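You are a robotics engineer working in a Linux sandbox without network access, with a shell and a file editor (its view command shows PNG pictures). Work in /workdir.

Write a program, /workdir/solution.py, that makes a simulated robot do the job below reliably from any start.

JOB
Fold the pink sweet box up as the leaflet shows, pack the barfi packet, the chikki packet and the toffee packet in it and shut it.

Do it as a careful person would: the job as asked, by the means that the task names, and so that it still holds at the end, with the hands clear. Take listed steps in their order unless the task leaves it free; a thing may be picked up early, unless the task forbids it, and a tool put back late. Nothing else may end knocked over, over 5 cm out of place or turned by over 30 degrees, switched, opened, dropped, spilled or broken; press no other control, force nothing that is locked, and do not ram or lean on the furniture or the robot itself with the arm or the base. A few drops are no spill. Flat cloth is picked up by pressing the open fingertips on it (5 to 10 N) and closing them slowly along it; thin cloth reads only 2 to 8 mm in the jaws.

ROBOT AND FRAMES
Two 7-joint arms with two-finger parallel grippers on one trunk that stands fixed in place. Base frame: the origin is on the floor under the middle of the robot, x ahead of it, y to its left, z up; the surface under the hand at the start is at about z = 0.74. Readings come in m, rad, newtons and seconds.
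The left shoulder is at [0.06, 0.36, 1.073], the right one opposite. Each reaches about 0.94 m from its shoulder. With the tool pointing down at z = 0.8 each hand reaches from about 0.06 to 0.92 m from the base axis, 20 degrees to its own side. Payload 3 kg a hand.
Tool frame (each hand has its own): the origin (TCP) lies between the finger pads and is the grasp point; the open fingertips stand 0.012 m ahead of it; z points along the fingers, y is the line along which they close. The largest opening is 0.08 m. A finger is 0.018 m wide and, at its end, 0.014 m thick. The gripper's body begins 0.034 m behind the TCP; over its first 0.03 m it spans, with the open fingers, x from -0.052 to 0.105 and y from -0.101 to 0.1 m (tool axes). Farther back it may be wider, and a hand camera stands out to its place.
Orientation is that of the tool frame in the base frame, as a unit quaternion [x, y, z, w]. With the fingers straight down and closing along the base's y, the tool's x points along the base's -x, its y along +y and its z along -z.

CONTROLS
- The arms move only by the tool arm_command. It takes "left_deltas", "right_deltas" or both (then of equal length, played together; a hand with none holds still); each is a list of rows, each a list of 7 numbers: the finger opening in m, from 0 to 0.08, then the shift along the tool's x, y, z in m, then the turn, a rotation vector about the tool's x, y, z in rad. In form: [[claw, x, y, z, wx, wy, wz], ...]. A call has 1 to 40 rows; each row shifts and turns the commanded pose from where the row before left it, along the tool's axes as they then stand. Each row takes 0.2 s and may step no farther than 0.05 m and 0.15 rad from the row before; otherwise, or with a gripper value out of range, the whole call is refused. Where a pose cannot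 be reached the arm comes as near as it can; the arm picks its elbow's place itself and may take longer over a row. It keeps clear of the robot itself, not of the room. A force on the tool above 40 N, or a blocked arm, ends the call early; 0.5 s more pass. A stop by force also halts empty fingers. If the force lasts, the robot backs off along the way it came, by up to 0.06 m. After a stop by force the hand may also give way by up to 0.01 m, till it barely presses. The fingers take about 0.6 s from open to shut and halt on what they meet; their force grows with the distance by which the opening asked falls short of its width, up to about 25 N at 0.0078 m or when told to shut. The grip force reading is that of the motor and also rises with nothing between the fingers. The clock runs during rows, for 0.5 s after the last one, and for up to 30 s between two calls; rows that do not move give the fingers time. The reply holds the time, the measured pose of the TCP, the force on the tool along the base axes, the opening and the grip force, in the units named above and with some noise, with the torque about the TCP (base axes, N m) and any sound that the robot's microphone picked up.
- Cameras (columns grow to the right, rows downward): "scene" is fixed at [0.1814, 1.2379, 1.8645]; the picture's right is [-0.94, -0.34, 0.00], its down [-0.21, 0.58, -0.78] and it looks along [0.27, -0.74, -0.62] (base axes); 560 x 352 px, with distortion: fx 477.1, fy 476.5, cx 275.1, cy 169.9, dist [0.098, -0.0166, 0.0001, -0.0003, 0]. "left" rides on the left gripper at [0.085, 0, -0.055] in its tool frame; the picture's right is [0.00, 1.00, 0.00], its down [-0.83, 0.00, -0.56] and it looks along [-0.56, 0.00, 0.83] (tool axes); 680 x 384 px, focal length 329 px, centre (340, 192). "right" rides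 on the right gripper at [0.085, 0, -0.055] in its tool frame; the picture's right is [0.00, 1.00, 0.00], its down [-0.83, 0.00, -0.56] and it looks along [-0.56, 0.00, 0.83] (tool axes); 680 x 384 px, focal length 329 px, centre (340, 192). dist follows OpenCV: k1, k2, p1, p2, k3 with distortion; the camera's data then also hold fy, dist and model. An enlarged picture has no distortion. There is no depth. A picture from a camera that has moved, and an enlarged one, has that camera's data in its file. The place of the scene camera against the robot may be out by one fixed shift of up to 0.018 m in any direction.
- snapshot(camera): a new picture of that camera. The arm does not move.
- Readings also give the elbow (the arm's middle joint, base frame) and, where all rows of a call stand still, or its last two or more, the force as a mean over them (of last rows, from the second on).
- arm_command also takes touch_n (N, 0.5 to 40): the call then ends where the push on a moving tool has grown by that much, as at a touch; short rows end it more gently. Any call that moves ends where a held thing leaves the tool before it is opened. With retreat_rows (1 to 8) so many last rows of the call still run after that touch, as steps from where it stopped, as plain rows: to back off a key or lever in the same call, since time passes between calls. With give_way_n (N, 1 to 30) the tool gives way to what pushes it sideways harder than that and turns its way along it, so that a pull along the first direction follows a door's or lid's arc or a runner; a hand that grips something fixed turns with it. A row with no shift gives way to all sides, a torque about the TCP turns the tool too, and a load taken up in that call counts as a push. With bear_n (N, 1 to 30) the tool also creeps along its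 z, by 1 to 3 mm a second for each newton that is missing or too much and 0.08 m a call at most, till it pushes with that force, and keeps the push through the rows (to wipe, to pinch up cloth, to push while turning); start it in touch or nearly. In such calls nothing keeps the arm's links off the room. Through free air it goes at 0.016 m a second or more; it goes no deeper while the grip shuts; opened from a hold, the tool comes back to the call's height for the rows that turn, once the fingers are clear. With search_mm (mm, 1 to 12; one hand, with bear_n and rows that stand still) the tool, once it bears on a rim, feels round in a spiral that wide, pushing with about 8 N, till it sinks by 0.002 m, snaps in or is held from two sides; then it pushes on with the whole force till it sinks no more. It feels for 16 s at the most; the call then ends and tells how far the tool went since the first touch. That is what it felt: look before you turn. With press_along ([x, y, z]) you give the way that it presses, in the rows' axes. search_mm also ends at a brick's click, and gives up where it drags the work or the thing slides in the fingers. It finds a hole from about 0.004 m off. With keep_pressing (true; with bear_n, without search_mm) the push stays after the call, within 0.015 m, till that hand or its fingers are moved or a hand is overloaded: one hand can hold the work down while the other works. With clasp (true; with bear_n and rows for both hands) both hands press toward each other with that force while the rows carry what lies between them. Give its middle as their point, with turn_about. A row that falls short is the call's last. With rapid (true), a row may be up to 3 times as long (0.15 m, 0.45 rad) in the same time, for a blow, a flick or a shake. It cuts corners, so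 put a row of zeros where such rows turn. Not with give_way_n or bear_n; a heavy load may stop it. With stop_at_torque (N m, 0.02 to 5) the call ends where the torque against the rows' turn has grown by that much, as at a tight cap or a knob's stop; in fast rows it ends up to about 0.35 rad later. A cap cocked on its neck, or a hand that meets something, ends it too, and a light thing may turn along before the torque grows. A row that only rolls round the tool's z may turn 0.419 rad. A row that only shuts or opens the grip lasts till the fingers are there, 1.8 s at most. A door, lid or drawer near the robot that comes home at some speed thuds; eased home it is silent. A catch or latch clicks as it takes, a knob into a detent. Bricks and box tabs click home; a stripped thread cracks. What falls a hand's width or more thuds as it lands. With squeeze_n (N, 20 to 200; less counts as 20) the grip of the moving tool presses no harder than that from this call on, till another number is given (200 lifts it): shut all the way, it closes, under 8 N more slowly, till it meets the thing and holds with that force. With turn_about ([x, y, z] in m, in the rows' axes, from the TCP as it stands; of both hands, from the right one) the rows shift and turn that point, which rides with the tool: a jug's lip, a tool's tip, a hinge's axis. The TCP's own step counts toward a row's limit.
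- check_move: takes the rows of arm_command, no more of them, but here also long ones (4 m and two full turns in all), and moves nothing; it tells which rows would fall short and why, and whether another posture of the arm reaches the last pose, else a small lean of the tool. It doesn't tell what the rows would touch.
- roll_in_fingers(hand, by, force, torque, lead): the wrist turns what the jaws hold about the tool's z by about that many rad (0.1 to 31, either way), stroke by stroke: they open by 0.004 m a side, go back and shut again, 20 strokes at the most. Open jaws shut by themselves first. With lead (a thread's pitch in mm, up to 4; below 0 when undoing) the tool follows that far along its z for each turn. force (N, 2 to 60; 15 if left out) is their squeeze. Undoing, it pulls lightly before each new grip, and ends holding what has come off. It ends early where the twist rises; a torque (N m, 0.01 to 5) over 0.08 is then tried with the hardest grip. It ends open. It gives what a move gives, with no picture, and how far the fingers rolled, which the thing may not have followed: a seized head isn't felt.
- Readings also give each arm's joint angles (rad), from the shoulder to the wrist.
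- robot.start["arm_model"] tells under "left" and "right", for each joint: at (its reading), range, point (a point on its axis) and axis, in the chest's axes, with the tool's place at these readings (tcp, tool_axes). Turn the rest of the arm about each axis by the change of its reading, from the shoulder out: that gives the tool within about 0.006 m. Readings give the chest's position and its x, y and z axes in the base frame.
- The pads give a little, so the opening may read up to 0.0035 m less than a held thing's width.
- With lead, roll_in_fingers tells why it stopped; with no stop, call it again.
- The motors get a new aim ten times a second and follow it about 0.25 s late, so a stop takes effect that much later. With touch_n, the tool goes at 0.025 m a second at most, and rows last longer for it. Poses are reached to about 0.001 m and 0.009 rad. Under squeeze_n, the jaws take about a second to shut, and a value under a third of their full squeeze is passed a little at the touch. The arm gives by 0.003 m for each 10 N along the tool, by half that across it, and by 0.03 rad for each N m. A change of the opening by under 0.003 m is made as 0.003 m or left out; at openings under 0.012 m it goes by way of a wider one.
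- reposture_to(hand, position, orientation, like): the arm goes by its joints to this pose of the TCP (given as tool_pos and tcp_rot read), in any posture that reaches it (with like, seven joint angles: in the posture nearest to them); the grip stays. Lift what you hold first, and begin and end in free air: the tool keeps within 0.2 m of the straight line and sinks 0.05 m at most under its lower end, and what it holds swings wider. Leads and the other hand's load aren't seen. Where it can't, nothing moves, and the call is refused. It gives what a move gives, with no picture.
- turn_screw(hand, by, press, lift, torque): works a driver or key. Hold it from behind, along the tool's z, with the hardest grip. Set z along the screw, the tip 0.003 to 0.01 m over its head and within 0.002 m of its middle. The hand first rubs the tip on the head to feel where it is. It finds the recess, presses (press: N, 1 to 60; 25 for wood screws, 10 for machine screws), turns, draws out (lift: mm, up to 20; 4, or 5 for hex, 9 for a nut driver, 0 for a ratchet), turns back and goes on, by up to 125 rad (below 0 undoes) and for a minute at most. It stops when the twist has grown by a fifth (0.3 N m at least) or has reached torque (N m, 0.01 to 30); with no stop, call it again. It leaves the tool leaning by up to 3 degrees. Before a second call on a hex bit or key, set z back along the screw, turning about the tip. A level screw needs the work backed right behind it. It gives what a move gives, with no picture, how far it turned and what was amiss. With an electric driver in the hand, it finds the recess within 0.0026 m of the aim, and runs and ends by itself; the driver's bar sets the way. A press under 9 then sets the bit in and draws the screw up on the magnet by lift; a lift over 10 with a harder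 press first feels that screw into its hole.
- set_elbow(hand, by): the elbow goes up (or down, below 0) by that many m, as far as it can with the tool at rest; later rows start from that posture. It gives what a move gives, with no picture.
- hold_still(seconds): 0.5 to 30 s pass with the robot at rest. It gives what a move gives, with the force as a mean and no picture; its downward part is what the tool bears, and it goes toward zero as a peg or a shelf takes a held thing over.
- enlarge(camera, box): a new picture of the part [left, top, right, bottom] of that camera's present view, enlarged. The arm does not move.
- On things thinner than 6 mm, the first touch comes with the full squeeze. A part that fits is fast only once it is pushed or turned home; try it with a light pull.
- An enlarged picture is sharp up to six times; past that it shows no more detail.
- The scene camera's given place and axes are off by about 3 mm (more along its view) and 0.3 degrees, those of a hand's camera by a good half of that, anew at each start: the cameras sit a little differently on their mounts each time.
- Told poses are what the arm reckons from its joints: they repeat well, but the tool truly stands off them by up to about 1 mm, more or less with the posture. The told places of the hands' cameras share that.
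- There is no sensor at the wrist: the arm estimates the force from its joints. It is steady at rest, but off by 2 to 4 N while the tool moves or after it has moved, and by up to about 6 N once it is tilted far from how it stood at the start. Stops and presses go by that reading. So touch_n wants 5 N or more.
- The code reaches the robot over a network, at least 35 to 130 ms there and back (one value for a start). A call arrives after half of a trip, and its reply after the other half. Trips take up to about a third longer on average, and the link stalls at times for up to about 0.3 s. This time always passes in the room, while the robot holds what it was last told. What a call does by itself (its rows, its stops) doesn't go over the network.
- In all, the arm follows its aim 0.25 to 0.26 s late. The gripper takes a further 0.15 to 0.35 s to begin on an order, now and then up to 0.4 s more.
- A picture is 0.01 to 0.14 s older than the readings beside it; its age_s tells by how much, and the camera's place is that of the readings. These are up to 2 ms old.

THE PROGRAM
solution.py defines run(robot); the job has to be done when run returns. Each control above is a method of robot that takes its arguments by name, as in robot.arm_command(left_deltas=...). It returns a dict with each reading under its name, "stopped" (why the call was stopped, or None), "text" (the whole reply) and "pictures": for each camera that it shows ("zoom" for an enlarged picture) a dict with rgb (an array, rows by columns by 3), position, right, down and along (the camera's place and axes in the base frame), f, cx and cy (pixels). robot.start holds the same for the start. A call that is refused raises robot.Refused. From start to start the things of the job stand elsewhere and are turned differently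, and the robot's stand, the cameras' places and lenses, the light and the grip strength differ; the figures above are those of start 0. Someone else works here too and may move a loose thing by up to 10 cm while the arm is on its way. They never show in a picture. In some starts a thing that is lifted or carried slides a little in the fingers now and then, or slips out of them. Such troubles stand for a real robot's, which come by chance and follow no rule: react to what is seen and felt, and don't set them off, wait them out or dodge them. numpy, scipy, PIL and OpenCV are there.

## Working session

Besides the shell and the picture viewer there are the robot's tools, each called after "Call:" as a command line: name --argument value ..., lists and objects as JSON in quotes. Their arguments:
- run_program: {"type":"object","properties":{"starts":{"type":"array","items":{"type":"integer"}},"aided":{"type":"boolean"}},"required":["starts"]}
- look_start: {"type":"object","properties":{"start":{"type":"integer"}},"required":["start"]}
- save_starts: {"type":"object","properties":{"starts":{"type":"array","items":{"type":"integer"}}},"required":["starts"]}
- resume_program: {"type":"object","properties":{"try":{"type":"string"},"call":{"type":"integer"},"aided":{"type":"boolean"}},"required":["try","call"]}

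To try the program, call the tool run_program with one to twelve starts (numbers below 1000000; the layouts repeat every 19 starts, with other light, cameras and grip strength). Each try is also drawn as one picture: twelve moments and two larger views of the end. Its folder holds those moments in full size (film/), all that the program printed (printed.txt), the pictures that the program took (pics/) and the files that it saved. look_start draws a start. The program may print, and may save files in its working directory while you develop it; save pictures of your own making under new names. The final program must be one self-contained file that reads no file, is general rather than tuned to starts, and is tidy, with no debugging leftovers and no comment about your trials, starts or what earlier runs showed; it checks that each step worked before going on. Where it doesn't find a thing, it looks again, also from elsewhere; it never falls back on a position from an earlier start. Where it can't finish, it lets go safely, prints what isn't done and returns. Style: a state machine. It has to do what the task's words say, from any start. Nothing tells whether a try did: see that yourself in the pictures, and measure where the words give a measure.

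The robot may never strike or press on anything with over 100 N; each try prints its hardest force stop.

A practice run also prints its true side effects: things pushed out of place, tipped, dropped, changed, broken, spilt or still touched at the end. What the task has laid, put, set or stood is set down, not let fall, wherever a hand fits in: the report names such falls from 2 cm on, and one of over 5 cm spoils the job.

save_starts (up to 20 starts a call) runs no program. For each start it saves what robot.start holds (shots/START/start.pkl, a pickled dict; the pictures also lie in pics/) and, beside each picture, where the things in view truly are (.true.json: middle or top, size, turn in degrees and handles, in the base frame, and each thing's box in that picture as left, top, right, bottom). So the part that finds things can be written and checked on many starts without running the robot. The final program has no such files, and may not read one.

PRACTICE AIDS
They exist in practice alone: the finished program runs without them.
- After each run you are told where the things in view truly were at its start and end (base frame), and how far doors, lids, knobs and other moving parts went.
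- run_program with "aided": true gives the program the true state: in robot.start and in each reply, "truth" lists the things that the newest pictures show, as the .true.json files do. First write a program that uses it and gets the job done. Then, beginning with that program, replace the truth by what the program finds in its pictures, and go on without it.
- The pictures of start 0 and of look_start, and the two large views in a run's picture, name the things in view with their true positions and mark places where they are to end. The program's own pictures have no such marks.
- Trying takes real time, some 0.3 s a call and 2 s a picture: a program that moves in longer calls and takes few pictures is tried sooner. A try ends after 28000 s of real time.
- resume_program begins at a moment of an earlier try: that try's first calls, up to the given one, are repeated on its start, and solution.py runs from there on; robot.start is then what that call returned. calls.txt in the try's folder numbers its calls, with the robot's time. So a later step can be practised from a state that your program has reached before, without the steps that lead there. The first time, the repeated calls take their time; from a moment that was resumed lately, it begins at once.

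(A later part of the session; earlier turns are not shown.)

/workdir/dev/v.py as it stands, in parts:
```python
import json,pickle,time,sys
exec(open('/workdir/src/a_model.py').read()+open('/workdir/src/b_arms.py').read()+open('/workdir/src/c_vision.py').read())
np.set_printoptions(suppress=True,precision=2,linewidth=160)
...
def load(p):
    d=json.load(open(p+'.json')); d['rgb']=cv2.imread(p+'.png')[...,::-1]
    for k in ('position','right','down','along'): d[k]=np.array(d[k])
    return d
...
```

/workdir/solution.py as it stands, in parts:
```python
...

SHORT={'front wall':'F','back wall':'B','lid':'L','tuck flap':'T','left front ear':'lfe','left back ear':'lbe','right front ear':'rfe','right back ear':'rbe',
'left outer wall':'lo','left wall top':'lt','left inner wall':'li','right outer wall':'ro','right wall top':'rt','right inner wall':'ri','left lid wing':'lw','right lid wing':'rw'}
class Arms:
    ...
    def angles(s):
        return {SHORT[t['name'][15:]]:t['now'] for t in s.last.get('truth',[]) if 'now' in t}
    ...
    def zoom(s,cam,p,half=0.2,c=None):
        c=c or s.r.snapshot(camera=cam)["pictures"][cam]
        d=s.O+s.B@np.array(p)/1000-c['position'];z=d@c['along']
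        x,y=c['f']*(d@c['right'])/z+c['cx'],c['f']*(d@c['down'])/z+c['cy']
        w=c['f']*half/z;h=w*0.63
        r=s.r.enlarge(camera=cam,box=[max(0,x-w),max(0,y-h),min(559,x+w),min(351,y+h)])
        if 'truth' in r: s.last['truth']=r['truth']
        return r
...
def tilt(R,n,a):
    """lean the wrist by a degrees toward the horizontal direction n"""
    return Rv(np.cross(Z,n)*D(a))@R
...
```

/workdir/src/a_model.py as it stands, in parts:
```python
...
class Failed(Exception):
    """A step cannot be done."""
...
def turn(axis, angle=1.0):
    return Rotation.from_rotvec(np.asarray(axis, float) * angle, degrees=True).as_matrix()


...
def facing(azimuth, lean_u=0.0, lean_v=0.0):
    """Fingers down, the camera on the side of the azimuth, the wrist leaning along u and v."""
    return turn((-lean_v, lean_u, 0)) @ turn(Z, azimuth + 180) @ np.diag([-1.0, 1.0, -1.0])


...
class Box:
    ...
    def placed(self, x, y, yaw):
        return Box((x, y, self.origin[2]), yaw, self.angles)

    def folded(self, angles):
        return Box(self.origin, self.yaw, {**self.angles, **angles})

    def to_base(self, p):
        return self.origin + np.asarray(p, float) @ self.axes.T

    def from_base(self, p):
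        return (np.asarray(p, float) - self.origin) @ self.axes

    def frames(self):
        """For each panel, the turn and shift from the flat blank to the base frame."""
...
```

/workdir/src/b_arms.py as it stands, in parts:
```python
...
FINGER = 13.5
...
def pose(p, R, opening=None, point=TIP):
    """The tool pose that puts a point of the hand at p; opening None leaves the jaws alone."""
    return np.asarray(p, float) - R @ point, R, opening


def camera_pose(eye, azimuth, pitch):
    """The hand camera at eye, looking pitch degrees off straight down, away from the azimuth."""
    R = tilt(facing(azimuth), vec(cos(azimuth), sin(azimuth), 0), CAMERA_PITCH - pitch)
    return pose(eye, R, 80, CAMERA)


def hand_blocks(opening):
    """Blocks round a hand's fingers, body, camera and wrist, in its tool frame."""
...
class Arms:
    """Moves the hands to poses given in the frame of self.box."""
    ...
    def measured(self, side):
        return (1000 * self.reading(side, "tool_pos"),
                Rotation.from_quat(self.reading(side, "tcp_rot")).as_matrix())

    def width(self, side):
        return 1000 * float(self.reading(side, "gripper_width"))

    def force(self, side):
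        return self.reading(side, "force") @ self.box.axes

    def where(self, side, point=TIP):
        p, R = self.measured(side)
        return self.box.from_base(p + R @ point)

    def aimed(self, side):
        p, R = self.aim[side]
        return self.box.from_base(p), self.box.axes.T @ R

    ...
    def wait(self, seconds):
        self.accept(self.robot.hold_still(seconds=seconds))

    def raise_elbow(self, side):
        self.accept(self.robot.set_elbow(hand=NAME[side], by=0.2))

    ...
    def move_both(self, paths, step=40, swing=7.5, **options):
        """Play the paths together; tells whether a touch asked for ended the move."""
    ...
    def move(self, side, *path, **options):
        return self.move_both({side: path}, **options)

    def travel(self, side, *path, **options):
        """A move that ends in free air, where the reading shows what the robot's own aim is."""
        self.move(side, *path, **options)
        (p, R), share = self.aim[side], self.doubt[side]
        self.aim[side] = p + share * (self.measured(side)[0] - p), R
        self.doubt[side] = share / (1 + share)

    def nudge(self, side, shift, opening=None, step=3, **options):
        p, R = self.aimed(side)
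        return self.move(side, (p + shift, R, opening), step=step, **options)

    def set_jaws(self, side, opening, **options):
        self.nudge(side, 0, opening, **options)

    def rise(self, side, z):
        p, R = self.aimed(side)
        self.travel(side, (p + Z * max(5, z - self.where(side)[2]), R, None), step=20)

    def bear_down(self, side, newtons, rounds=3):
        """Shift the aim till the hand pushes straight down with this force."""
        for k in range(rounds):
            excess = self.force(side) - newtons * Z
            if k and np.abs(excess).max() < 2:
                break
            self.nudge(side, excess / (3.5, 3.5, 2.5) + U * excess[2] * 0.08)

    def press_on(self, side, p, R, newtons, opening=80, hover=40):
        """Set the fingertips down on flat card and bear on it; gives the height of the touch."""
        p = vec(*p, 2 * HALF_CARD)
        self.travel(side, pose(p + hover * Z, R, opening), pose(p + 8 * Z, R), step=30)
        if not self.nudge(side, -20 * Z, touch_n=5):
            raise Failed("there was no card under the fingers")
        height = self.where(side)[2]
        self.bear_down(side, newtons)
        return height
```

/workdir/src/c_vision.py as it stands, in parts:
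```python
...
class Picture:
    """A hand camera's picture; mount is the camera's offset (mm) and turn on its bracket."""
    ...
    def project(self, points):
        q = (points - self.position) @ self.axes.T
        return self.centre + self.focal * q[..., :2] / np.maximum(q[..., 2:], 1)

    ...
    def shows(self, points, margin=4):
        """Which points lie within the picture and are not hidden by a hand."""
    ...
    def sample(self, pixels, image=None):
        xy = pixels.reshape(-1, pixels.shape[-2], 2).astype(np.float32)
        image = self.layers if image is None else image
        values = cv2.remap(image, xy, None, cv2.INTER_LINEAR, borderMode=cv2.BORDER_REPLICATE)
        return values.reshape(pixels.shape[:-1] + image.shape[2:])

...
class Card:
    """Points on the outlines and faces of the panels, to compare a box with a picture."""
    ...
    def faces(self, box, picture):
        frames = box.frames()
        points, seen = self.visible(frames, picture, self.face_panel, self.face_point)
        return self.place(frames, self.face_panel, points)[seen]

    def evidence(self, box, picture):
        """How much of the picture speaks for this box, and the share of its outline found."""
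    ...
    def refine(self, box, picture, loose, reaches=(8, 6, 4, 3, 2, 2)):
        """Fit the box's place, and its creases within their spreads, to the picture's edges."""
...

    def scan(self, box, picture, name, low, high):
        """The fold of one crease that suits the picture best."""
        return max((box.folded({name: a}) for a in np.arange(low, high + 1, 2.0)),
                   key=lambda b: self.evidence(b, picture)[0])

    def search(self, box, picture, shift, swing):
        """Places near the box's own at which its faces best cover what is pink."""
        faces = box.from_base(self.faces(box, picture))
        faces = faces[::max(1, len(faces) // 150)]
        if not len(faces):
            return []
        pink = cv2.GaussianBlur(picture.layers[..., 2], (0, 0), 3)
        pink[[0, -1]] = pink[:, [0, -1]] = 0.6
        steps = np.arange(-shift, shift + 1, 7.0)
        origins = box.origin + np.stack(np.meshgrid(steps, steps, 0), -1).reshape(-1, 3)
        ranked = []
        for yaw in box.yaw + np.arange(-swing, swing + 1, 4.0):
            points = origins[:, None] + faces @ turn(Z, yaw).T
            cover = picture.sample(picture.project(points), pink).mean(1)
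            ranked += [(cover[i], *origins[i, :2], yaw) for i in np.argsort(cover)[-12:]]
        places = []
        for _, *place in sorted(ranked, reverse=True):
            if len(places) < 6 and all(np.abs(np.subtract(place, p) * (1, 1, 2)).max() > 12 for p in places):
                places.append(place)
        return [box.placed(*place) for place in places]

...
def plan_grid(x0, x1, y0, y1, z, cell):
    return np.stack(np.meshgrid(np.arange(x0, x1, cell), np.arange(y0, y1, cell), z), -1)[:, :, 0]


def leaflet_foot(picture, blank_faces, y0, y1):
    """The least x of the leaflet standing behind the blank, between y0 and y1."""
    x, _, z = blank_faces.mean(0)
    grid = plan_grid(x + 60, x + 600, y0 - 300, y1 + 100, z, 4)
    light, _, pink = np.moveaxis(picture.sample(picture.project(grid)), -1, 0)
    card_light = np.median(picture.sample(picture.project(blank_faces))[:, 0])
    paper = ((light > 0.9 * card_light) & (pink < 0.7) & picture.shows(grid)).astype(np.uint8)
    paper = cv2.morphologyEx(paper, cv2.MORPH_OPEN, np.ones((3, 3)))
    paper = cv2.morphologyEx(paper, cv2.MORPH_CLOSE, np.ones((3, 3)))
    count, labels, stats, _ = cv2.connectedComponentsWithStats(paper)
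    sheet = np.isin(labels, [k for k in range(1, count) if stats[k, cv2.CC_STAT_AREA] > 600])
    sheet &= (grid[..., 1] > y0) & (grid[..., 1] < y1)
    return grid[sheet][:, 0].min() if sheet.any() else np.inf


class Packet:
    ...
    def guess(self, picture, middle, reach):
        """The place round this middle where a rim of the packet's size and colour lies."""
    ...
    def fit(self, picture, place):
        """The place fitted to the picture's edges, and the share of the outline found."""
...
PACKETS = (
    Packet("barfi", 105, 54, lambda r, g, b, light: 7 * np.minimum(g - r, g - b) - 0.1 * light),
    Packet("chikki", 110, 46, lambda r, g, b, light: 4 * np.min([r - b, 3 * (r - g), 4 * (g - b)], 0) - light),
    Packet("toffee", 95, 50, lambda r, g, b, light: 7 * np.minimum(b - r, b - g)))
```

```bash
cd /workdir; python3 - <<'E'
s=open('src/c_vision.py').read()
a=s.index('    def scan(self'); b=s.index('    def search(self')
s=s[:a]+'''    def scan(self, box, picture, creases, low, high):
        """The common fold of these creases that suits the picture best."""
        return max((box.folded(dict.fromkeys(creases, a)) for a in np.arange(low, high + 1, 2.5)),
                   key=lambda b: self.evidence(b, picture)[0])

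    def track(self, box, picture, creases, span):
        """Fit a box that stands about right; the creases named may be anywhere in the span."""
        loose = {name: 3 for name in HINGES if "wall" not in name}
        box = self.refine(box, picture, loose)
        for name in ("back", "lid", "front"):
            if abs(box.angles[name]) > 20 and name not in creases:
                box = self.scan(box, picture, [name], box.angles[name] - 20, box.angles[name] + 20)
        if creases:
            box = self.scan(box, picture, creases, *span)
        return self.refine(box, picture, loose, (6, 4, 3, 2, 2))

    def locate(self, box, picture, creases=(), span=None, shift=110, swing=32):
        """The box as the picture shows it, moved or not, and the share of its outline found."""
        found = [self.track(box, picture, creases, span)]
        if self.evidence(found[0], picture)[1] < 0.7:
            found += [self.track(b, picture, creases, span) for b in self.search(box, picture, shift, swing)]
        best = max(found, key=lambda b: self.evidence(b, picture)[0])
        return best, self.evidence(best, picture)[1]

'''+s[b:]
s=s.replace('''def leaflet_foot(''','''def pink_middle(picture, z):
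    """The middle of the largest pink patch on the table, or None."""
    grid = plan_grid(200, 1000, -500, 700, z, 4)
    pink = (picture.sample(picture.project(grid))[..., 2] > 0.7) & picture.shows(grid)
    count, labels, stats, _ = cv2.connectedComponentsWithStats(pink.astype(np.uint8))
    if count > 1 and stats[1:, cv2.CC_STAT_AREA].max() > 2000:
        return grid[labels == 1 + stats[1:, cv2.CC_STAT_AREA].argmax()].mean(0)
    return None


def leaflet_foot(''')
open('src/c_vision.py','w').write(s)

s=open('src/b_arms.py').read()
a=s.index('    def press_on(self')
s=s[:a]+'''    def press_on(self, side, u, v, R, newtons, opening=80):
        """Set the fingertips down on flat card and bear on it."""
        p = vec(u, v, 2 * HALF_CARD)
        self.travel(side, pose(p + 100 * Z, R, opening), pose(p + 9 * Z, R), step=30)
        if not self.nudge(side, -20 * Z, touch_n=5):
            raise Failed("there was no card under the fingers")
        self.bear_down(side, newtons)

    def lookout(self, side, out=200, z=230):
        """A pose beside the box, clear of it, from which the hand's camera sees it."""
        square = self.box.axes.T
        return pose(square @ vec(10, out * side, z), square @ facing(90 * side, 0, 10 * side), 80)
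'''
open('src/b_arms.py','w').write(s)
E
cat > src/d_folds.py <<'E'


# ---------------------------------------------------------------- the folds
# Card springs back by about 60 degrees, so each crease is overfolded and held for a while.

def outer_edge(R, toward, opening):
    """The outer edge of the fingertip that lies toward this direction."""
    return vec(0, np.sign(toward @ R[:, 1]) * (opening / 2 + FINGER), 12)


def on_arc(hinge, outward, angle, radius, off=0.0):
    """A point of a panel that is folded up from the table; off is toward its outside."""
    return (vec(*hinge, HALF_CARD) + outward * (radius * cos(angle) + off * sin(angle))
            + Z * (radius * sin(angle) - off * cos(angle)))


def lift_edge(arms, side, hinge, outward, length, upright, newtons, opening, top, lean_rate):
    """Push a fingertip against a flat panel's free edge and take the edge up with it."""
    point, R = outer_edge(upright, -outward, opening), tilt(upright, -outward, 8)
    p = vec(*hinge, 0) + outward * (length + 6)
    arms.travel(side, pose(p + 90 * Z, R, opening, point), pose(p + 8 * Z, R, None, point), step=30)
    arms.move(side, pose(p - 2.4 * Z, R, None, point), step=3)
    p[2] = max(arms.where(side, point)[2] - 0.2, -0.7)
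    arms.move(side, pose(p, R, None, point))
    push = {"bear_n": newtons, "press_along": (R.T @ -outward).tolist()}
    arms.move(side, *7 * [pose(p, R, None, point)], **push)
    offset = arms.where(side, point) - on_arc(hinge, outward, 0, length)
    if offset @ outward > -8:
        arms.move(side, *[pose(on_arc(hinge, outward, a, length) + offset,
                               tilt(upright, -outward, 8 + lean_rate * a), None, point)
                          for a in range(4, top + 1, 4)], **push)
    arms.travel(side, pose(arms.where(side, point) + 30 * outward + 5 * Z, upright, None, point), step=10)


def push_front_over(arms, side):
    """Get a finger under the lifted front wall and push the wall well past upright."""
    hinge, R = (-HINGE_U, 50 * side), facing(90 * side)

    def at(angle, radius=59.4, shift=0):
        p = on_arc(hinge, -U, angle, radius, HALF_CARD)
        if angle < 90 and radius < 70:
            p = on_arc(hinge, -U, angle, 70.4, HALF_CARD) + U
            p[2] = max(2.5, p[2] - 10)
        return pose(p + shift, R, 80, outer_edge(R, U, 80))

    arms.travel(side, at(10, shift=90 * Z - 9 * U), at(10, shift=-9 * U), step=25)
    arms.move(side, *[at(a) for a in range(10, 143, 6)], step=8)
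    arms.wait(7)
    arms.move(side, at(127), at(107, 62), at(92, 67), at(80, 95), step=10)


def hook_back_up(arms):
    """With the front wall in the right hand: tip the blank and get the left jaws round the flap."""
    def hook(u, v, z, lean):
        return pose((u, v, z), turn(Z, 12) @ facing(180, 0, lean), 80, (9, 40, 0))

    def tipped(angle, slack):
        Q = turn(V, angle)
        p = vec(-HINGE_U + 348 * (1 - cos(angle)) - slack, 0, HALF_CARD + 348 * sin(angle))
        return pose(p + Q @ (-1, -62, 45), Q @ facing(-90, 0, -18))

    arms.move(RIGHT, tipped(3, 3), tipped(8, 8), tipped(16, 8), tipped(24, 8), tipped(32, 8), step=15, swing=2.5)
    arms.move(LEFT, hook(100, 240, 150, 40), hook(255, 135, 70, 40), hook(255, 110, 23, 40))
    arms.move(LEFT, hook(247, 77, 23, 40), step=6)
    if arms.width(RIGHT) < 1.5:
        raise Failed("the front wall slipped from the fingers")
    way_down = ((28, 34, 46), (22, 48, 58), (14, 60, 70), (6, 70, 80), (0, 70, 80))
    arms.move_both({LEFT: [hook(255 - a / 4, 77, z, lean) for a, z, lean in way_down],
                    RIGHT: [tipped(a, a / 4) for a, _, _ in way_down]}, step=12)


def swing_back_up(arms):
    """With the flap in the left jaws and the floor held: swing the back wall upright."""
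    def at(angle, shift=0):
        return pose(on_arc((HINGE_U, 77), U, angle, 201) + shift,
                    turn(Z, 12) @ facing(180, 0, max(70, 85 - angle / 4)), 80, (9, 40, 0))

    arms.move(LEFT, *[at(a) for a in range(28, 99, 10)], step=25)
    arms.wait(4)
    arms.move(LEFT, *[at(a) for a in range(88, 41, -10)], step=25)
    arms.move(LEFT, at(43, vec(0, 90, 10)), pose((130, 230, 270), facing(180, 0, 20)))


def push_back_over(arms):
    """Reach behind the half-raised lid and push the back wall well past upright."""
    def behind(p, azimuth=0, lean=0):
        return pose(p, facing(azimuth, lean), 0, (-9, 0, 12.6))

    def at(angle, radius):
        return behind(on_arc((HINGE_U, 15), U, angle, radius, HALF_CARD), 0, np.clip(angle / 4 - 10, 0, 20))

    swing = [at(a, 218) for a in range(41, 122, 8)]
    slide = [at(121 + 9 * k, 218 - 160 * k) for k in (0.25, 0.5, 0.75, 1)]
    arms.travel(LEFT, pose((130, 130, 290), facing(90), 0), behind((190, 60, 250), 30),
                behind((255, 15, 195)), behind((255, 15, 120)))
    arms.move(LEFT, *swing, step=25)
    arms.move(LEFT, *slide, step=15)
    arms.move(LEFT, at(138, 58), at(145.5, 58), step=2)
    arms.wait(7)
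    arms.move(LEFT, *slide[::-1], *swing[:3:-1], step=25)
    arms.move(LEFT, behind((130, 15, 275), 0, 8), behind((60, 200, 290), 60))


# ear angle: turn of the hand, its lean, height, radius, opening, outward lean, back wall's angle
BACK_EAR_PATH = np.array([
    [-5, 0, 42, 42, 40, 44, 0, 83], [15, 5, 38, 43, 40, 36, 0, 86], [30, 22, 29, 46, 39, 24, 0, 87],
    [45, 42, 21, 44, 39, 20, 0, 87], [60, 62, 15, 43, 39, 20, 0, 86], [90, 90, 8, 40, 40, 20, 6, 82],
    [120, 90, 4, 39, 41, 20, 12, 75], [150, 90, 3, 39, 42, 20, 12, 71]], float)


def fold_back_ear(arms, side):
    """Take the ear between the fingers, under the lid's wing, and turn it inward."""
    def at(angle, shift=0):
        swivel, lean, z, radius, opening, out, wall = (
            np.interp(angle, BACK_EAR_PATH[:, 0], column) for column in BACK_EAR_PATH.T[1:])
        R = tilt(facing(side * (90 + swivel)), vec(-sin(swivel), side * cos(swivel), 0), lean)
        R = tilt(R, side * V, out)
        ahead = radius * sin(angle) - HALF_CARD * cos(angle)
        p = vec(HINGE_U + ((z - HALF_CARD) * cos(wall) - ahead) / sin(wall),
                side * (EAR_V + radius * cos(angle) + HALF_CARD * sin(angle)), z)
        rear = np.sign(vec(cos(swivel), side * sin(swivel), 0) @ R[:, 1])
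        return pose(p + shift, R, opening, (-9 * np.clip((angle - swivel) / 10, 0, 1), rear * opening / 2, 12))

    R = facing(90 * side, 0, 42 * side)
    arms.travel(side, pose((42, 170 * side, 120), R, 80), pose((42, 162 * side, 46), R),
                pose((42, 130 * side, 42), R), step=25)
    arms.set_jaws(side, 44)
    for first, last in ((-5, 30), (30, 60), (60, 90), (90, 149)):
        arms.move(side, *[at(a) for a in np.linspace(first, last, 5)], step=8)
    arms.wait(6)
    arms.move(side, at(120), at(90), at(90, vec(-25, 0, 5)), at(90, vec(-30, 0, 60)), step=12)
    arms.move(side, pose((-60, 150 * side, 130), facing(90 * side)))


def fold_front_ear(arms, side, top=148):
    """Sweep the ear inward with one finger, then squeeze it toward the front wall."""
    R, z = facing(90 * side), 36

    def at(angle, shift=0):
        u = -HINGE_U + 39 * sin(angle) - HALF_CARD * cos(angle)
        u -= 30 + FINGER / 2 * (1 + np.clip(4 * cos(angle), -1, 1))
        v = EAR_V + 39 * cos(angle) + HALF_CARD * sin(angle) + 9 * min(4 * sin(angle), 1)
        return pose(vec(u, side * v, z) + shift, R, 60)

    gap = 2 * HALF_CARD + 39 * sin(top)
    arms.travel(side, at(0, 80 * Z - 12 * U), at(0, -12 * U), step=30)
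    arms.move(side, *[at(a) for a in range(0, 121, 10)], step=8)
    arms.move(side, pose((gap / 2 - 55.4, side * (EAR_V + 9 + 39 * cos(top)), z), R, gap), step=2)
    arms.wait(7)
    arms.move(side, pose((-45, 80 * side, z), R, 40), step=3)
    arms.move(side, pose((-45, 112 * side, z), R), step=8)
    arms.move(side, pose((-45, 112 * side, 100), R), pose((-45, 170 * side, 140), R), step=20)


def pull_back_upright(arms, side):
    """Draw the back wall forward by the lid's wing, so that its ears stand level."""
    R = facing(90 * side, 0, 12 * side)

    def at(u, v, z):
        return pose((u, side * v, z), R, 80, (0, 40 * np.sign(R[0, 1]), 12))

    arms.travel(side, at(60, 190, 170), at(125, 175, 125), at(125, 122, 125), step=30)
    arms.move(side, at(42, 122, 125), step=12)
    arms.move(side, at(85, 122, 125), at(85, 175, 130), step=15)


def wall_pose(side, v, z, lean, opening, finger, squeeze=False):
    """The hand across a side wall, placed by its inner finger's edge or its outer finger's pad."""
    R = tilt(facing(180), side * V, lean)
    point = (0, -side * (opening / 2 + FINGER) if finger == "inner" else side * opening / 2, 12)
    return pose((-4, side * v, z), R, 0 if squeeze else opening, point)


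def roll_side(arms, side):
    """Raise the side panel with the inner finger and roll it over the ears into the box."""
    lift_edge(arms, side, (0, 167 * side), side * V, 72.3, facing(180), 8, 65, 64, 0.35)
    arms.move(side, *[wall_pose(side, 250, z, 0, 65, "inner") for z in (30, 5)], step=10)
    arms.move(side, *[wall_pose(side, *row, 65, "inner") for row in ((238, 5, 0), (235, 15, 0), (231, 30, 4))],
              step=5)
    arms.move(side, *[wall_pose(side, *row, 65, "inner") for row in (
        (222, 52, 10), (208, 73, 17), (188, 92, 25), (160, 106, 33), (128, 112, 40), (98, 108, 45))], step=8)
    for rows in (((125, 43, 45, 65), (110, 45, 45, 65), (97, 47, 45, 65)),
                 ((97, 47, 36, 58), (97, 46, 27, 51), (97, 44, 18, 44), (97, 42, 9, 36), (97, 38, 0, 28))):
        arms.move(side, *[wall_pose(side, *row, "outer") for row in rows], step=8)
    arms.move(side, wall_pose(side, 95, 27.5, 0, 30, "outer"), step=3)
    for row in ((95, 27.5, 0, 19), (94.7, 30, 4, 10), (94.7, 27, 0, 10)):
        arms.move(side, wall_pose(side, *row, "outer", squeeze=True), step=3)
        arms.wait(0.5)
    arms.move(side, wall_pose(side, 100, 30, 0, 24, "outer"))
    arms.wait(1)
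    arms.rise(side, 110)


def seat_side(arms, side):
    """Press on the rolled wall's top till its tabs are home."""
    R = facing(180)
    arms.move(side, pose((-3, 88 * side, 110), R, 0))
    arms.move(side, pose((-3, 88 * side, 79), R), step=10)
    for z in range(74, 63, -2):
        arms.move(side, pose((-3, 88 * side, z), R), step=3)
        if arms.force(side)[2] > 17:
            break
    arms.move(side, pose((-3, 88 * side, 110), R), pose((-10, 180 * side, 150), R), step=25)


def fold_wing(arms, side, top=155):
    """With the hand on its side, sweep the upright lid's wing in and squeeze it to the lid."""
    R = facing(90 * side, 0, 80 * side)

    def at(angle, radius, opening, du=0, dv=0):
        p = (HINGE_U - radius * sin(angle) + HALF_CARD * cos(angle) + du,
             side * (83.6 + radius * cos(angle) + HALF_CARD * sin(angle) + dv), 133)
        return pose(p, R, opening, (0, -np.sign(R[0, 1]) * (opening / 2 + FINGER * (angle <= 90)), 12.6))

    for lean in (10, 35, 55, 70):
        arms.move(side, pose((40, 190 * side, 175), facing(90 * side, 0, lean * side), 60))
        arms.raise_elbow(side)
    arms.travel(side, at(0, 45, 60, 14, 40), at(0, 45, 60, 14), step=30)
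    arms.move(side, *[at(*row) for row in (
        (0, 45, 60), (15, 45, 60, -3), (30, 45, 60, -5), (45, 46, 60, -5), (60, 47, 60, -4), (75, 49, 60, -2),
        (90, 50, 60), (105, 38, 60), (120, 40, 60))], step=6)
    arms.move(side, at(130, 39, 52), at(140, 39, 40), at(148, 39, 29),
              at(top, 39, 2 * HALF_CARD + 39 * sin(top)), step=4)
    arms.wait(6)
    arms.move(side, at(140, 39, 40), at(120, 40, 60), at(95, 38, 60), at(95, 38, 60, 0, 70),
              pose((20, 190 * side, 175), facing(90 * side, 0, 40 * side)), step=20)


def on_lid(lid, radius):
    """A point on the lid of the finished tray; at 0 the lid stands upright, at 90 it is shut."""
    return vec(HINGE_U - radius * sin(lid), 0, RIM_Z + radius * cos(lid))


def fold_flap(arms):
    """Pinch the flap and keep it upright while the lid is laid back: that folds both creases."""
    def at(lid, lean=0, opening=None, lift=0):
        return pose(on_lid(lid, LID_LENGTH) + vec(-32 * sin(lean), 41, 32 * cos(lean) + lift),
                    facing(90, -lean), opening)

    lid, flap = arms.box.angles["lid"], arms.box.angles["flap"]
    arms.travel(LEFT, pose((20, 170, 270), facing(90), 50), at(lid, lift=62), step=30)
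    arms.move(LEFT, at(lid, (lid + flap) / 2), step=20)
    arms.set_jaws(LEFT, 0)
    if arms.width(LEFT) < 1.5:
        raise Failed("the flap is not between the fingers")
    arms.move(LEFT, *[at(a) for a in np.linspace(lid, -90, 10)[1:]], at(-100, 7), at(-108, 15), at(-108, 22),
              step=12)
    arms.wait(6)
    arms.move(LEFT, at(-100, 10), at(-90, 3), at(-80), at(-70), step=12)
    arms.set_jaws(LEFT, 40)
    arms.rise(LEFT, 230)


def flap_guide(lid, flap, lean, radius=None, shift=0):
    """The left jaws astride the flap's crease: one finger drives the lid, one curls the flap."""
    if radius is None and lid + lean < 0:
        radius = 47 / sin(lid + flap + lean)
    elif radius is None:
        radius = (50 * cos(lid + lean) - 2.5) / sin(flap)
    a = lid + flap
    p = on_lid(lid, LID_LENGTH) + min(radius, 49) * vec(-sin(a), 0, cos(a)) + HALF_CARD * vec(cos(a), 0, sin(a))
    p += vec(cos(lean), 0, -sin(lean)) * (25 + FINGER * np.clip((90 - lean - a) / 20, 0, 1))
    return pose(p + 30 * V + shift, facing(90, lean), 50, (0, 0, 12.6))


def lid_press(lid, inset, lean):
    """The left hand's rear finger on the lid, this far in from the flap's crease."""
    p = on_lid(lid, LID_LENGTH - inset) + HALF_CARD * vec(cos(lid), 0, sin(lid))
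    return pose(p + vec(-25 * cos(lean), 30, 25 * sin(lean)), facing(90, lean), 50, (0, 0, 12.6))


def catch_lid(arms):
    """Bring the laid-back lid forward, with its flap curled, till the wings are over the tray."""
    lid, flap = arms.box.angles["lid"], arms.box.angles["flap"]
    arms.travel(LEFT, pose((130, 150, 260), facing(90), 50), flap_guide(lid, flap, 0, 46, 10 * U + 60 * Z),
                flap_guide(lid, flap, 0, 46, 10 * U))
    arms.move(LEFT, flap_guide(lid, flap, 0, 46), flap_guide(-52, 85, 10, 47), flap_guide(-45, 100, 18, 47),
              flap_guide(-35, 112, 25), flap_guide(-28, 115, 24), step=8)


def tuck_lid(arms):
    """Lower the lid till the flap is behind the front wall, then press it shut."""
    arms.move(LEFT, *[flap_guide(*row) for row in (
        (-15, 116, 21), (0, 117, 18), (10, 118, 14), (20, 119, 10), (30, 120, 3), (40, 120, -4),
        (46, 121, -9), (52, 121, -14), (56, 119, -17), (60, 115, -20))], step=6)
    arms.move(LEFT, *[lid_press(*row) for row in (
        (62, 30, -12), (66, 26, -5), (72, 25, 0), (78, 25, 0), (84, 25, 0), (88, 25, 0), (92, 25, 0))], step=3)
    arms.wait(6)
    arms.nudge(LEFT, 15 * Z)
    arms.rise(LEFT, 200)
E
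cat > src/e_job.py <<'E'


# ---------------------------------------------------------------- the job

SIDE_PANELS = ("outer wall", "wall top", "inner wall")
TRIES = 4


class Job:
    """The steps of the job. Each has a check, which looks at the box, and an action."""

    def __init__(self, robot):
        self.robot, self.arms, self.card = robot, Arms(robot), Card()
        self.mounts = {side: np.zeros(6) for side in NAME}
        self.holder, self.grip = None, None
        self.leaflet, self.calibrated = None, False
        self.seated, self.tried = set(), set()

    def steps(self):
        def fold(name, watcher, creases, span, least, action, *args):
            return name, lambda: self.look(watcher, creases, span) >= least, lambda: action(*args)

        yield "find the blank", lambda: self.leaflet is not None, self.survey
        yield "calibrate the cameras", lambda: self.calibrated, self.calibrate
        side = RIGHT if self.arms.box.yaw > -5 else LEFT
        yield fold("lift the front wall", side, ["front"], (0, 100), 6, self.lift_front, side)
        yield fold("fold the front wall", side, ["front"], (0, 100), 70, self.fold_front, side)
        yield fold("raise the back wall", LEFT, ["back"], (0, 100), 37, self.raise_back)
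        yield fold("fold the back wall", LEFT, ["back"], (20, 100), 70, self.fold_back)
        for side in (RIGHT, LEFT):
            for ear, action in (("back ear", fold_back_ear), ("front ear", fold_front_ear)):
                crease = f"{NAME[side]} {ear}"
                yield fold(f"fold the {crease}", side, [crease], (-10, 100), 60, self.fold_ear, side, crease, action)
        yield fold("straighten the back wall", LEFT, ["back"], (40, 100), 81, self.straighten_back)
        for side in (LEFT, RIGHT):
            yield f"roll the {NAME[side]} wall", lambda: self.is_rolled(side), lambda: self.roll(side)
        for side in (RIGHT, LEFT):
            crease = f"{NAME[side]} wing"
            yield fold(f"fold the {crease}", side, [crease], (0, 110), 78, self.fold_wing, side)
        yield fold("fold the flap", LEFT, ["flap"], (0, 100), 55, self.fold_flap)
        for level, packet in enumerate(PACKETS):
            yield (f"pack the {packet.name} packet", lambda: self.is_packed(packet, level),
                   lambda: self.pack(packet, level))
        yield fold("shut the lid", LEFT, ["lid"], (-80, 95), 85, self.shut)

    # ---- looking

    def picture(self, side):
        hands = [(*self.arms.measured(s), hand_blocks(self.arms.width(s))) for s in NAME]
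        data = self.robot.snapshot(camera=NAME[side])["pictures"][NAME[side]]
        return Picture(data, self.mounts[side], hands)

    def view(self, side, eye, azimuth, pitch):
        """Take a picture from a place in the base frame."""
        box = self.arms.box
        self.arms.travel(side, camera_pose(box.from_base(eye), azimuth - box.yaw, pitch))
        return self.picture(side)

    def park(self, side, *place):
        arms = self.arms
        p, R = arms.aimed(side)
        if side == RIGHT and (arms.box.axes @ R)[1, 0] > 0.3:
            arms.move(side, (p + 60 * (Z - V), facing(180), None))
        arms.travel(side, arms.lookout(side, *place))

    def look(self, side, creases=(), span=None):
        """Find the box with this hand's camera; gives the fold of the creases named."""
        if side == self.holder:
            self.let_go()
        for place in ((), (260, 330), (150, 380)):
            self.park(side, *place)
            box, share = self.card.locate(self.arms.box, self.picture(side), creases, span)
            if share > 0.45:
                self.arms.box = box
                return box.angles[creases[0]] if creases else None
        raise Failed("the box is not to be seen")

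    def expect(self, angles):
        self.arms.box = self.arms.box.folded(angles)

    # ---- holding the box

    def let_go(self):
        arms, side, grip = self.arms, self.holder, self.grip
        self.holder = self.grip = None
        if side:
            if grip != "press":
                arms.bear_down(side, 0, rounds=1)
                arms.set_jaws(side, 30)
            arms.rise(side, 180)
            arms.move(side, pose((-50, 180 * side, 210), facing(90 * side, 0, 10 * side)))
            self.park(side)

    def press(self, side, u, v, R, newtons, opening=80):
        if (self.holder, self.grip) == (side, "press"):
            self.arms.rise(side, 60)
        else:
            self.let_go()
        self.holder, self.grip = side, "press"
        self.arms.press_on(side, u, v, R, newtons, opening)

    def pinch(self, side, v, lean, station=None, newtons=12):
        """Hold the box by its front wall, and slide it to the station."""
        arms, R = self.arms, facing(90 * side, 0, lean * side)
        if (self.holder, self.grip) != (side, v) or arms.width(side) < 1.5:
            self.let_go()
            arms.travel(side, pose((-65, 170 * side, 210), R, 45), pose((-62, v * side, 180), R),
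                        pose((-57, v * side, 110), R))
            self.holder, self.grip = side, "press"
            before = arms.box
            self.look(-side)
            if np.linalg.norm(arms.box.origin - before.origin) > 8:
                raise Failed("the box has been moved")
            if arms.move(side, pose((-57, v * side, 46), R), step=5, touch_n=6):
                raise Failed("the fingers did not get round the front wall")
            arms.move(side, pose((-55, v * side, 46), R, 0))
            self.grip = v
            if not 1.5 < arms.width(side) < 6:
                raise Failed("the front wall is not between the fingers")
            self.expect({"front": 89.5})
        if station:
            self.slide(pose((-55, v * side, 47), R), *station)
        if newtons:
            arms.bear_down(side, newtons)
        self.look(-side)

    def slide(self, grip, x, y):
        """Draw the box back, across, square and forward, which keeps it off the leaflet."""
        arms, side = self.arms, self.holder
        (x0, y0, _), yaw = arms.box.origin, arms.box.yaw
        if max(abs(x - x0), abs(y - y0), 3 * abs(yaw)) > 12:
            for place in ((min(x, x0), y0, yaw), (min(x, x0), y, yaw), (min(x, x0), y, 0), (x, y, 0)):
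                arms.box = arms.box.placed(*place)
                arms.move_both({side: [grip], -side: [arms.lookout(-side)]}, step=12, swing=2.3)

    def clear_hands(self):
        """Let go of everything and take both hands out of the way."""
        arms = self.arms
        for side in sorted(NAME, key=lambda s: s == self.holder):
            if side == self.holder:
                self.let_go()
            elif arms.where(side)[2] < 220:
                arms.set_jaws(side, min(80, arms.width(side) + 12))
                arms.nudge(side, -70 * arms.aimed(side)[1][:, 2], step=15)
                arms.rise(side, 260)
            self.park(side)

    # ---- the tray

    def survey(self):
        arms = self.arms
        arms.rise(RIGHT, 280)
        for x, y in ((430, 130), (380, 260), (480, 0)):
            picture = self.view(LEFT, (x, y, arms.box.origin[2] + 440), 180, 22)
            middle = pink_middle(picture, arms.box.origin[2])
            if middle is not None:
                box, share = self.card.locate(Box(middle, 0), picture, shift=84, swing=180)
                if share > 0.7:
                    arms.box = box
                    self.leaflet = leaflet_foot(picture, self.card.faces(box, picture), 90, 420)
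                    return
        raise Failed("the blank is not to be seen")

    def calibrate(self):
        """Two views of the flat blank from each hand show how the cameras sit on their mounts."""
        arms, views = self.arms, []
        for side in (LEFT, RIGHT):
            self.park(-side, 330, 260)
            views.append((side, self.view(side, arms.box.origin + (-110, 0, 340), 180, 22)))
            self.park(side)
            views.append((side, self.picture(side)))
        self.park(LEFT)
        box, mounts = self.card.calibrate(self.card.locate(arms.box, views[-1][1])[0], views)
        self.calibrated = all(self.card.evidence(box, picture)[1] > 0.75 for _, picture in views)
        if self.calibrated:
            arms.box, self.mounts = box, mounts
        else:
            self.look(LEFT)

    def lift_front(self, side):
        self.press(-side, 60, -50 * side, facing(-90 * side, 0, -15 * side), 27)
        self.look(side)
        lift_edge(self.arms, side, (-HINGE_U, 40 * side), -U, 70.4, facing(90 * side), 10, 80, 45, 0.2)
        self.expect({"front": 13})

    def fold_front(self, side):
        self.press(-side, 135, -55 * side, facing(-90 * side, 0, -15 * side), 25)
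        self.look(side)
        push_front_over(self.arms, side)
        self.expect({"front": 83})

    def raise_back(self):
        arms = self.arms
        self.pinch(RIGHT, 62, 18, (min(535, self.leaflet - 322), 180), newtons=0)
        hook_back_up(arms)
        arms.set_jaws(RIGHT, 30)
        self.grip = "press"
        arms.rise(RIGHT, 110)
        arms.press_on(RIGHT, -26, -70, facing(180, 2, -15), 20, opening=0)
        swing_back_up(arms)
        self.expect({"back": 46, "front": 83})

    def fold_back(self):
        self.let_go()
        self.press(RIGHT, 0, -200, facing(-90), 25)
        self.look(LEFT)
        push_back_over(self.arms)
        self.expect({"back": 82})

    def hold_for(self, side):
        """The other hand holds the tray where this one has room at its side."""
        self.pinch(-side, 62, 18, (585, 265 if side == RIGHT else 180))

    def fold_ear(self, side, crease, action):
        self.hold_for(side)
        action(self.arms, side)
        self.expect({crease: 85, "back": 72})

    def straighten_back(self):
        self.hold_for(LEFT)
        pull_back_upright(self.arms, LEFT)
        self.expect({"back": 85})

    def is_rolled(self, side):
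        creases = [f"{NAME[side]} {part}" for part in SIDE_PANELS]
        if self.look(side, creases, (0, 90)) < 80:
            return False
        self.expect(dict.fromkeys(creases + [f"{NAME[side]} {end} ear" for end in ("front", "back")], 90))
        return side in self.seated

    def roll(self, side):
        arms = self.arms
        self.hold_for(side)
        arms.sounds = ""
        if arms.box.angles[f"{NAME[side]} outer wall"] < 80:
            arms.move(side, pose((0, 270 * side, 170), facing(180), 65))
            roll_side(arms, side)
        else:
            arms.move(side, pose((-10, 180 * side, 150), facing(180), 0))
        seat_side(arms, side)
        if "click" in arms.sounds:
            self.seated.add(side)
        self.expect({f"{NAME[side]} {part}": 90 for part in SIDE_PANELS})

    # ---- the lid

    def lid_station(self):
        return np.clip(self.leaflet - 215, 500, 560), 165

    def fold_wing(self, side):
        self.pinch(-side, *((62, 18) if side == RIGHT else (28, 8)), self.lid_station())
        fold_wing(self.arms, side)
        self.expect({f"{NAME[side]} wing": 90})

    def fold_flap(self):
        self.pinch(RIGHT, 28, 8, self.lid_station())
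        fold_flap(self.arms)
        self.expect({"lid": -65, "flap": 71})

    def shut(self):
        arms = self.arms
        self.park(RIGHT)
        self.pinch(RIGHT, 33, 8, self.lid_station())
        catch_lid(arms)
        arms.bear_down(RIGHT, 0, rounds=1)
        arms.set_jaws(RIGHT, 30)
        self.holder = self.grip = None
        arms.rise(RIGHT, 95)
        arms.move(RIGHT, pose((-100, -60, 100), facing(-90, 0, -8)), pose((-100, -220, 180), facing(-90)))
        tuck_lid(arms)
        self.expect({"lid": 90, "flap": 88})

    # ---- the packets

    def spot(self, packet, picture, middle, reach):
        place, share = packet.fit(picture, packet.guess(picture, middle, reach))
        return place if share > 0.55 else None

    def is_packed(self, packet, level):
        if packet not in self.tried:
            return False
        arms = self.arms
        self.look(LEFT)
        top = arms.box.to_base((0, 0, 3 + packet.THICK * (level + 1)))
        place = self.spot(packet, self.view(RIGHT, top + (-25, 0, 250), 180, 15), top, 110)
        return place is not None and (np.abs(arms.box.from_base(place[:3])) < (35, 50, 68)).all()

    def find(self, packet):
        """Look over the table for the packet, then measure it from straight above."""
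        z = self.arms.box.origin[2] + 25
        for x, y in ((470, -280), (560, -130), (400, -380), (430, -20)):
            place = self.spot(packet, self.view(RIGHT, (x, y, z + 380), 180, 20), (x + 140, y, z), 320)
            if place is not None:
                azimuth = (place[3] - 70) % 180 + 70
                picture = self.view(RIGHT, place[:3] + 240 * Z, azimuth, 12)
                place = self.spot(packet, picture, place[:3], 150)
            if place is not None:
                return place
        raise Failed(f"the {packet.name} packet is not to be seen")

    def pack(self, packet, level):
        """The lowest packet is held by one end with the other hanging down, to reach the floor."""
        arms = self.arms
        self.let_go()
        self.park(RIGHT)
        self.park(LEFT, 260, 230)
        place = self.find(packet)
        offset, pitch = (42, 15) if level == 0 else (0, 0)
        self.tried.add(packet)
        self.pick(packet, place, offset, pitch)
        self.put(packet, offset, (41, 36, 43)[level])

    def pick(self, packet, place, offset, pitch):
        arms = self.arms
        azimuth = (place[3] - 70) % 180 + 70 - arms.box.yaw
        along = vec(cos(azimuth), sin(azimuth), 0)
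        R = tilt(facing(azimuth), -along, pitch)
        p = arms.box.from_base(place[:3]) - offset * along
        arms.travel(RIGHT, pose(p + 110 * Z, R, packet.width + 22), pose(p + 45 * Z, R))
        again, share = packet.fit(self.picture(RIGHT), place)
        if share < 0.4 or np.linalg.norm((again - place)[:2]) > 7:
            raise Failed(f"the {packet.name} packet has been moved")
        arms.move(RIGHT, pose(p + 8 * Z, R), step=15)
        arms.move(RIGHT, pose(p - 28 * Z, R), step=4, touch_n=6)
        if arms.where(RIGHT)[2] > p[2] - 6:
            raise Failed(f"the fingers did not get round the {packet.name} packet")
        arms.nudge(RIGHT, 6.5 * Z)
        arms.set_jaws(RIGHT, 0, squeeze_n=20)
        arms.rise(RIGHT, 130)
        self.check_grip(packet)

    def check_grip(self, packet):
        if abs(self.arms.width(RIGHT) - packet.width) > 6:
            raise Failed(f"the {packet.name} packet is not in the fingers")

    def put(self, packet, offset, height):
        arms, R = self.arms, facing(90, -7)
        arms.move(RIGHT, pose((-30, -190, 150), R), step=30)
        self.look(LEFT)
        self.check_grip(packet)
        p = vec(5, -offset, height)
        arms.travel(RIGHT, pose(p - 110 * R[:, 2], R), step=30)
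        self.check_grip(packet)
        arms.move(RIGHT, pose(p - 45 * R[:, 2], R), step=12)
        arms.move(RIGHT, pose(p, R), step=4, touch_n=6)
        arms.set_jaws(RIGHT, arms.width(RIGHT) + 6)
        arms.wait(0.5)
        arms.move(RIGHT, pose(p - 130 * R[:, 2], R), step=20)


def run(robot):
    job = Job(robot)
    steps = job.steps()
    state = "next"
    while state != "end":
        try:
            if state == "next":
                step, tries = next(steps, None), 0
                state = "check" if step else "finish"
            elif state == "check":
                state = "next" if step[1]() else "act"
            elif state == "act":
                tries += 1
                if tries > TRIES:
                    state = "finish"
                else:
                    step[2]()
                    state = "check"
            elif state == "recover":
                tries += 0.25
                job.clear_hands()
                state = "check" if tries < TRIES + 1 else "finish"
            else:
                state = "end"
                print(f"Not done: {step[0]} and what follows." if step else "The box is packed and shut.")
                job.clear_hands()
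        except (Failed, robot.Refused) as trouble:
            print(f"{step[0] if step else 'finish'}: {trouble}")
            if state != "end":
                state = "recover" if tries < TRIES + 1 else "finish"
E
cat > src/z_dev.py <<'E'


# ---------------------------------------------------------------- dev hooks
import json, pickle, time, builtins
np.set_printoptions(suppress=True, precision=1, linewidth=200)
LOG = open("log.txt", "w"); REC = []
def log(*a): builtins.print(*a, file=LOG); LOG.flush()
def print(*a): log("!!", *a); builtins.print(*a)
SH = {"front": "F", "back": "B", "lid": "L", "flap": "T"}; TN = {"front wall": "front", "back wall": "back", "lid": "lid", "tuck flap": "flap"}
for _n in NAME.values():
    for _p, _s in (("front ear", "fe"), ("back ear", "be"), ("outer wall", "o"), ("wall top", "t"), ("inner wall", "i"), ("wing", "w")):
        SH[f"{_n} {_p}"] = _n[0] + _s; TN[f"{_n} {_p}".replace("wing", "lid wing")] = f"{_n} {_p}"
G = dict(calls=0, truth=[], t=0, pics=0)
class Proxy:
    def __init__(s, r): s.r = r; s.start = r.start; s.Refused = r.Refused
    def __getattr__(s, k):
        def f(**kw):
            G["calls"] += 1
            r = getattr(s.r, k)(**kw); G["t"] = r.get("t", G["t"])
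            if "truth" in r: G["truth"] = r["truth"]
            if k == "snapshot": G["data"] = r["pictures"][kw["camera"]]
            for ln in r["text"].split("\n"):
                if k != "snapshot" and not ln.startswith(("t:", "left_", "right_", "chest", "left joints", "right joints", "stops so far", "hardest press", "truth")) and "as was asked" not in ln and "elbow" not in ln: log(f"   >> #{G['calls']}", ln[:200])
            if k == "arm_command":
                a = G["job"].arms; a.reply = r
                builtins.print(f"#{G['calls']} {G['t']:.1f}", *[f"{NAME[s_][0]}{a.where(s_)} F{a.force(s_)} g{a.width(s_):.1f}" for s_ in NAME if NAME[s_] + "_deltas" in kw], "touch" if r["stopped"] else "", " ".join(f"{SH[n]}={v:.0f}" for n, v in tang().items() if abs(v) > 1.5), tpose(a.box), file=MOV, flush=True)
            return r
        return f
MOV = open("moves.txt", "w")
def tang(): return {TN[t["name"][15:]]: t["now"] for t in G["truth"] if "now" in t and t["name"][15:] in TN}
def tpose(box):
    T = {TN.get(t["name"][15:], t["name"][15:]): t for t in G["truth"] if t["name"].startswith("pink")}
    A = tang(); ref = Box((0, 0, 0), 0).folded(A); R, t = ref.frames(); names = list(PANELS); a = []; b = []
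    for n, th in T.items():
        if n == "": a.append(0); b.append(complex(*th["centre"][:2]))
        elif n in PANELS and "pivot" in th:
            par = PANELS[n][0]; q = par
            while q != "floor" and q in A: q = PANELS[q][0]
            if q != "floor": continue
            p = vec(*PANELS[n][1], 0)
            if "ear" in n: p[0] = -90 if "front" in n else 90
            if "wing" in n: p[0] = 175.8
            w = R[names.index(par)] @ p + t[names.index(par)]; a.append(complex(*w[:2])); b.append(complex(*th["pivot"][:2]))
    if len(a) < 3: return "?"
    a = np.array(a); b = 1000 * np.array(b); r = ((b - b.mean()) * np.conj(a - a.mean())).sum(); r /= abs(r); o = b.mean() - r * a.mean()
    e = box.from_base((o.real, o.imag, 740))
    return f"true{e[:2]} {np.degrees(np.angle(r)) - box.yaw:.1f}"
def wrap(cls, name, after):
    f = getattr(cls, name)
    def g(self, *a, **k):
        t0 = time.time(); r = f(self, *a, **k); after(self, r, time.time() - t0, *a, **k); return r
    setattr(cls, name, g)
def _pic(job, r, dt, side):
    r.call = G["calls"]; r.side = side
    REC.append(dict(call=G["calls"], side=side, hands=r.hands, mount=job.mounts[side], box=(job.arms.box.origin, job.arms.box.yaw, job.arms.box.angles), truth=G["truth"], cam={k: v for k, v in G["data"].items() if k != "rgb"}))
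    pickle.dump(REC, open("rec.pkl", "wb"))
wrap(Job, "picture", _pic)
def _loc(card, r, dt, box, pic, creases=(), span=None, **k):
    b, share = r; A = tang()
    for x in REC:
        if x["call"] == pic.call: x.update(creases=creases, span=span, out=(b.origin, b.yaw, b.angles))
    pickle.dump(REC, open("rec.pkl", "wb"))
    log(f"  look#{pic.call}{NAME[pic.side][0]} {share:.2f} at {b.origin[:2]} {b.yaw:.1f} {tpose(b)}", " ".join(f"{SH[n]}={v:.0f}" + (f"/{A[n]:.0f}" if n in A and abs(A[n] - v) > 2.5 else "") for n, v in b.angles.items() if n in creases or (n in A and abs(A[n] - v) > 2.5) or (n in ("back", "lid") and abs(v) > 5)), f"{dt:.1f}s" if dt > 2.5 else "")
wrap(Card, "locate", _loc)
wrap(Card, "calibrate", lambda c, r, dt, box, views: log("  calib z", round(r[0].origin[2], 1), tpose(r[0]), *[np.round(m, 2).tolist() for m in r[1].values()], [round(c.evidence(r[0], p)[1], 2) for _, p in views]))
def _fit(p, r, dt, pic, place):
    t = [t for t in G["truth"] if t["name"].startswith(p.name)]
    log(f"  fit#{pic.call} {p.name} {r[1]:.2f} {r[0]}", t and (r[0][:3] - 1000 * np.array(t[0]["centre"]) - (0, 0, 8), round((r[0][3] - t[0]["yaw"] + 90) % 180 - 90, 1), t[0]["tilt"]))
wrap(Packet, "fit", _fit)
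_steps = Job.steps
def steps(job):
    G["job"] = job; skip = RESUME and RESUME["step"]
    if RESUME:
        job.arms.box = Box(*RESUME["box"]); job.mounts = {k: np.array(v) for k, v in RESUME["mounts"].items()}; job.holder, job.grip = RESUME["hold"]
        job.leaflet = RESUME["leaflet"]; job.calibrated = True; job.seated = set(RESUME["seated"]); job.arms.opening = RESUME["opening"]; G["calls"] = RESUME["calls"]
        job.arms.aim = {k: (np.array(p), np.array(R)) for k, (p, R) in RESUME["aim"].items()}
    for step in _steps(job):
        if skip and step[0] != skip: continue
        skip = None
        if step[0] == STOP: return
        b = job.arms.box
        builtins.print(repr(dict(step=step[0], calls=G["calls"], box=(b.origin.tolist(), b.yaw, {k: float(v) for k, v in b.angles.items()}), mounts={k: v.tolist() for k, v in job.mounts.items()}, hold=(job.holder, job.grip), leaflet=job.leaflet and float(job.leaflet), seated=list(job.seated), opening={k: float(v) for k, v in job.arms.opening.items()}, aim={k: (p.tolist(), R.tolist()) for k, (p, R) in job.arms.aim.items()})), file=open("states.txt", "a"))
        log(f"== {step[0]} #{G['calls']} t={G['t']:.0f}"); builtins.print("==", step[0], file=MOV)
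        yield step
    log(f"== end #{G['calls']} t={G['t']:.0f}")
Job.steps = steps
_run = run
def run(robot): _run(Proxy(robot))
E
cat > dev/mk.py <<'E'
"""mk.py [final] [stop=NAME] [resume=RUN:STEP]"""
import sys,glob
o=dict(a.split('=',1) if '=' in a else (a,1) for a in sys.argv[1:])
s=''.join(open(f).read() for f in sorted(glob.glob('/workdir/src/[a-y]_*.py')))
if 'final' not in o:
    R='None'
    if 'resume' in o:
        run,step=o['resume'].split(':')
        R=[l for l in open(f'/workdir/runs/{run}/states.txt') if step in eval(l,{'inf':1e9})['step']][0].strip().replace('inf','1e9'); print('resume call',eval(R)['calls'],eval(R)['step'])
    s+=f"\nRESUME = {R}\nSTOP = {o.get('stop')!r}\n"+open('/workdir/src/z_dev.py').read()
open('/workdir/solution.py','w').write(s); compile(s,'solution.py','exec')
E
python3 dev/mk.py; python3 -m pyflakes solution.py 2>&1 | head; wc solution.py; python3 -c "
import json;print([t for t in json.load(open('shots/0/pics/000_left.true.json'))['things']][:3])"; head -3 runs/036_start0/calls.txt
```

```text
python3.13: No module named pyflakes
 1392  8577 68062 solution.py
[{'name': 'pink sweet box', 'centre': [0.569, 0.142, 0.741], 'size': [0.186, 0.108, 0.003], 'yaw': -101.0, 'tilt': 0, 'foot_top_z': [0.74, 0.743], 'box': [179, 0, 426, 89]}, {'name': 'barfi packet', 'centre': [0.665, -0.184, 0.758], 'size': [0.105, 0.054, 0.016], 'yaw': 156.0, 'tilt': 0, 'foot_top_z': [0.75, 0.766]}, {'name': 'pink sweet box inside', 'top': [0.573, 0.141, 0.743], 'size': [0.142, 0.081], 'yaw': -101.0}]
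1 3.4 s arm_command
2 4.7 s arm_command
3 6.1 s arm_command
```

```bash
cd /workdir; python3 - <<'E'
s=open('src/d_folds.py').read()
s=s.replace('''    arms.move(RIGHT, tipped(3, 3)''','''    arms.travel(LEFT, hook(220, 230, 140, 40))
    arms.move(RIGHT, tipped(3, 3)''')
s=s.replace("arms.move(LEFT, hook(100, 240, 150, 40), hook(255, 135, 70, 40), hook(255, 110, 23, 40))","arms.travel(LEFT, hook(255, 150, 60, 40), hook(255, 110, 23, 40))")
open('src/d_folds.py','w').write(s)
E
python3 dev/mk.py stop="fold the right front ear"
```

```text
(no output)
```

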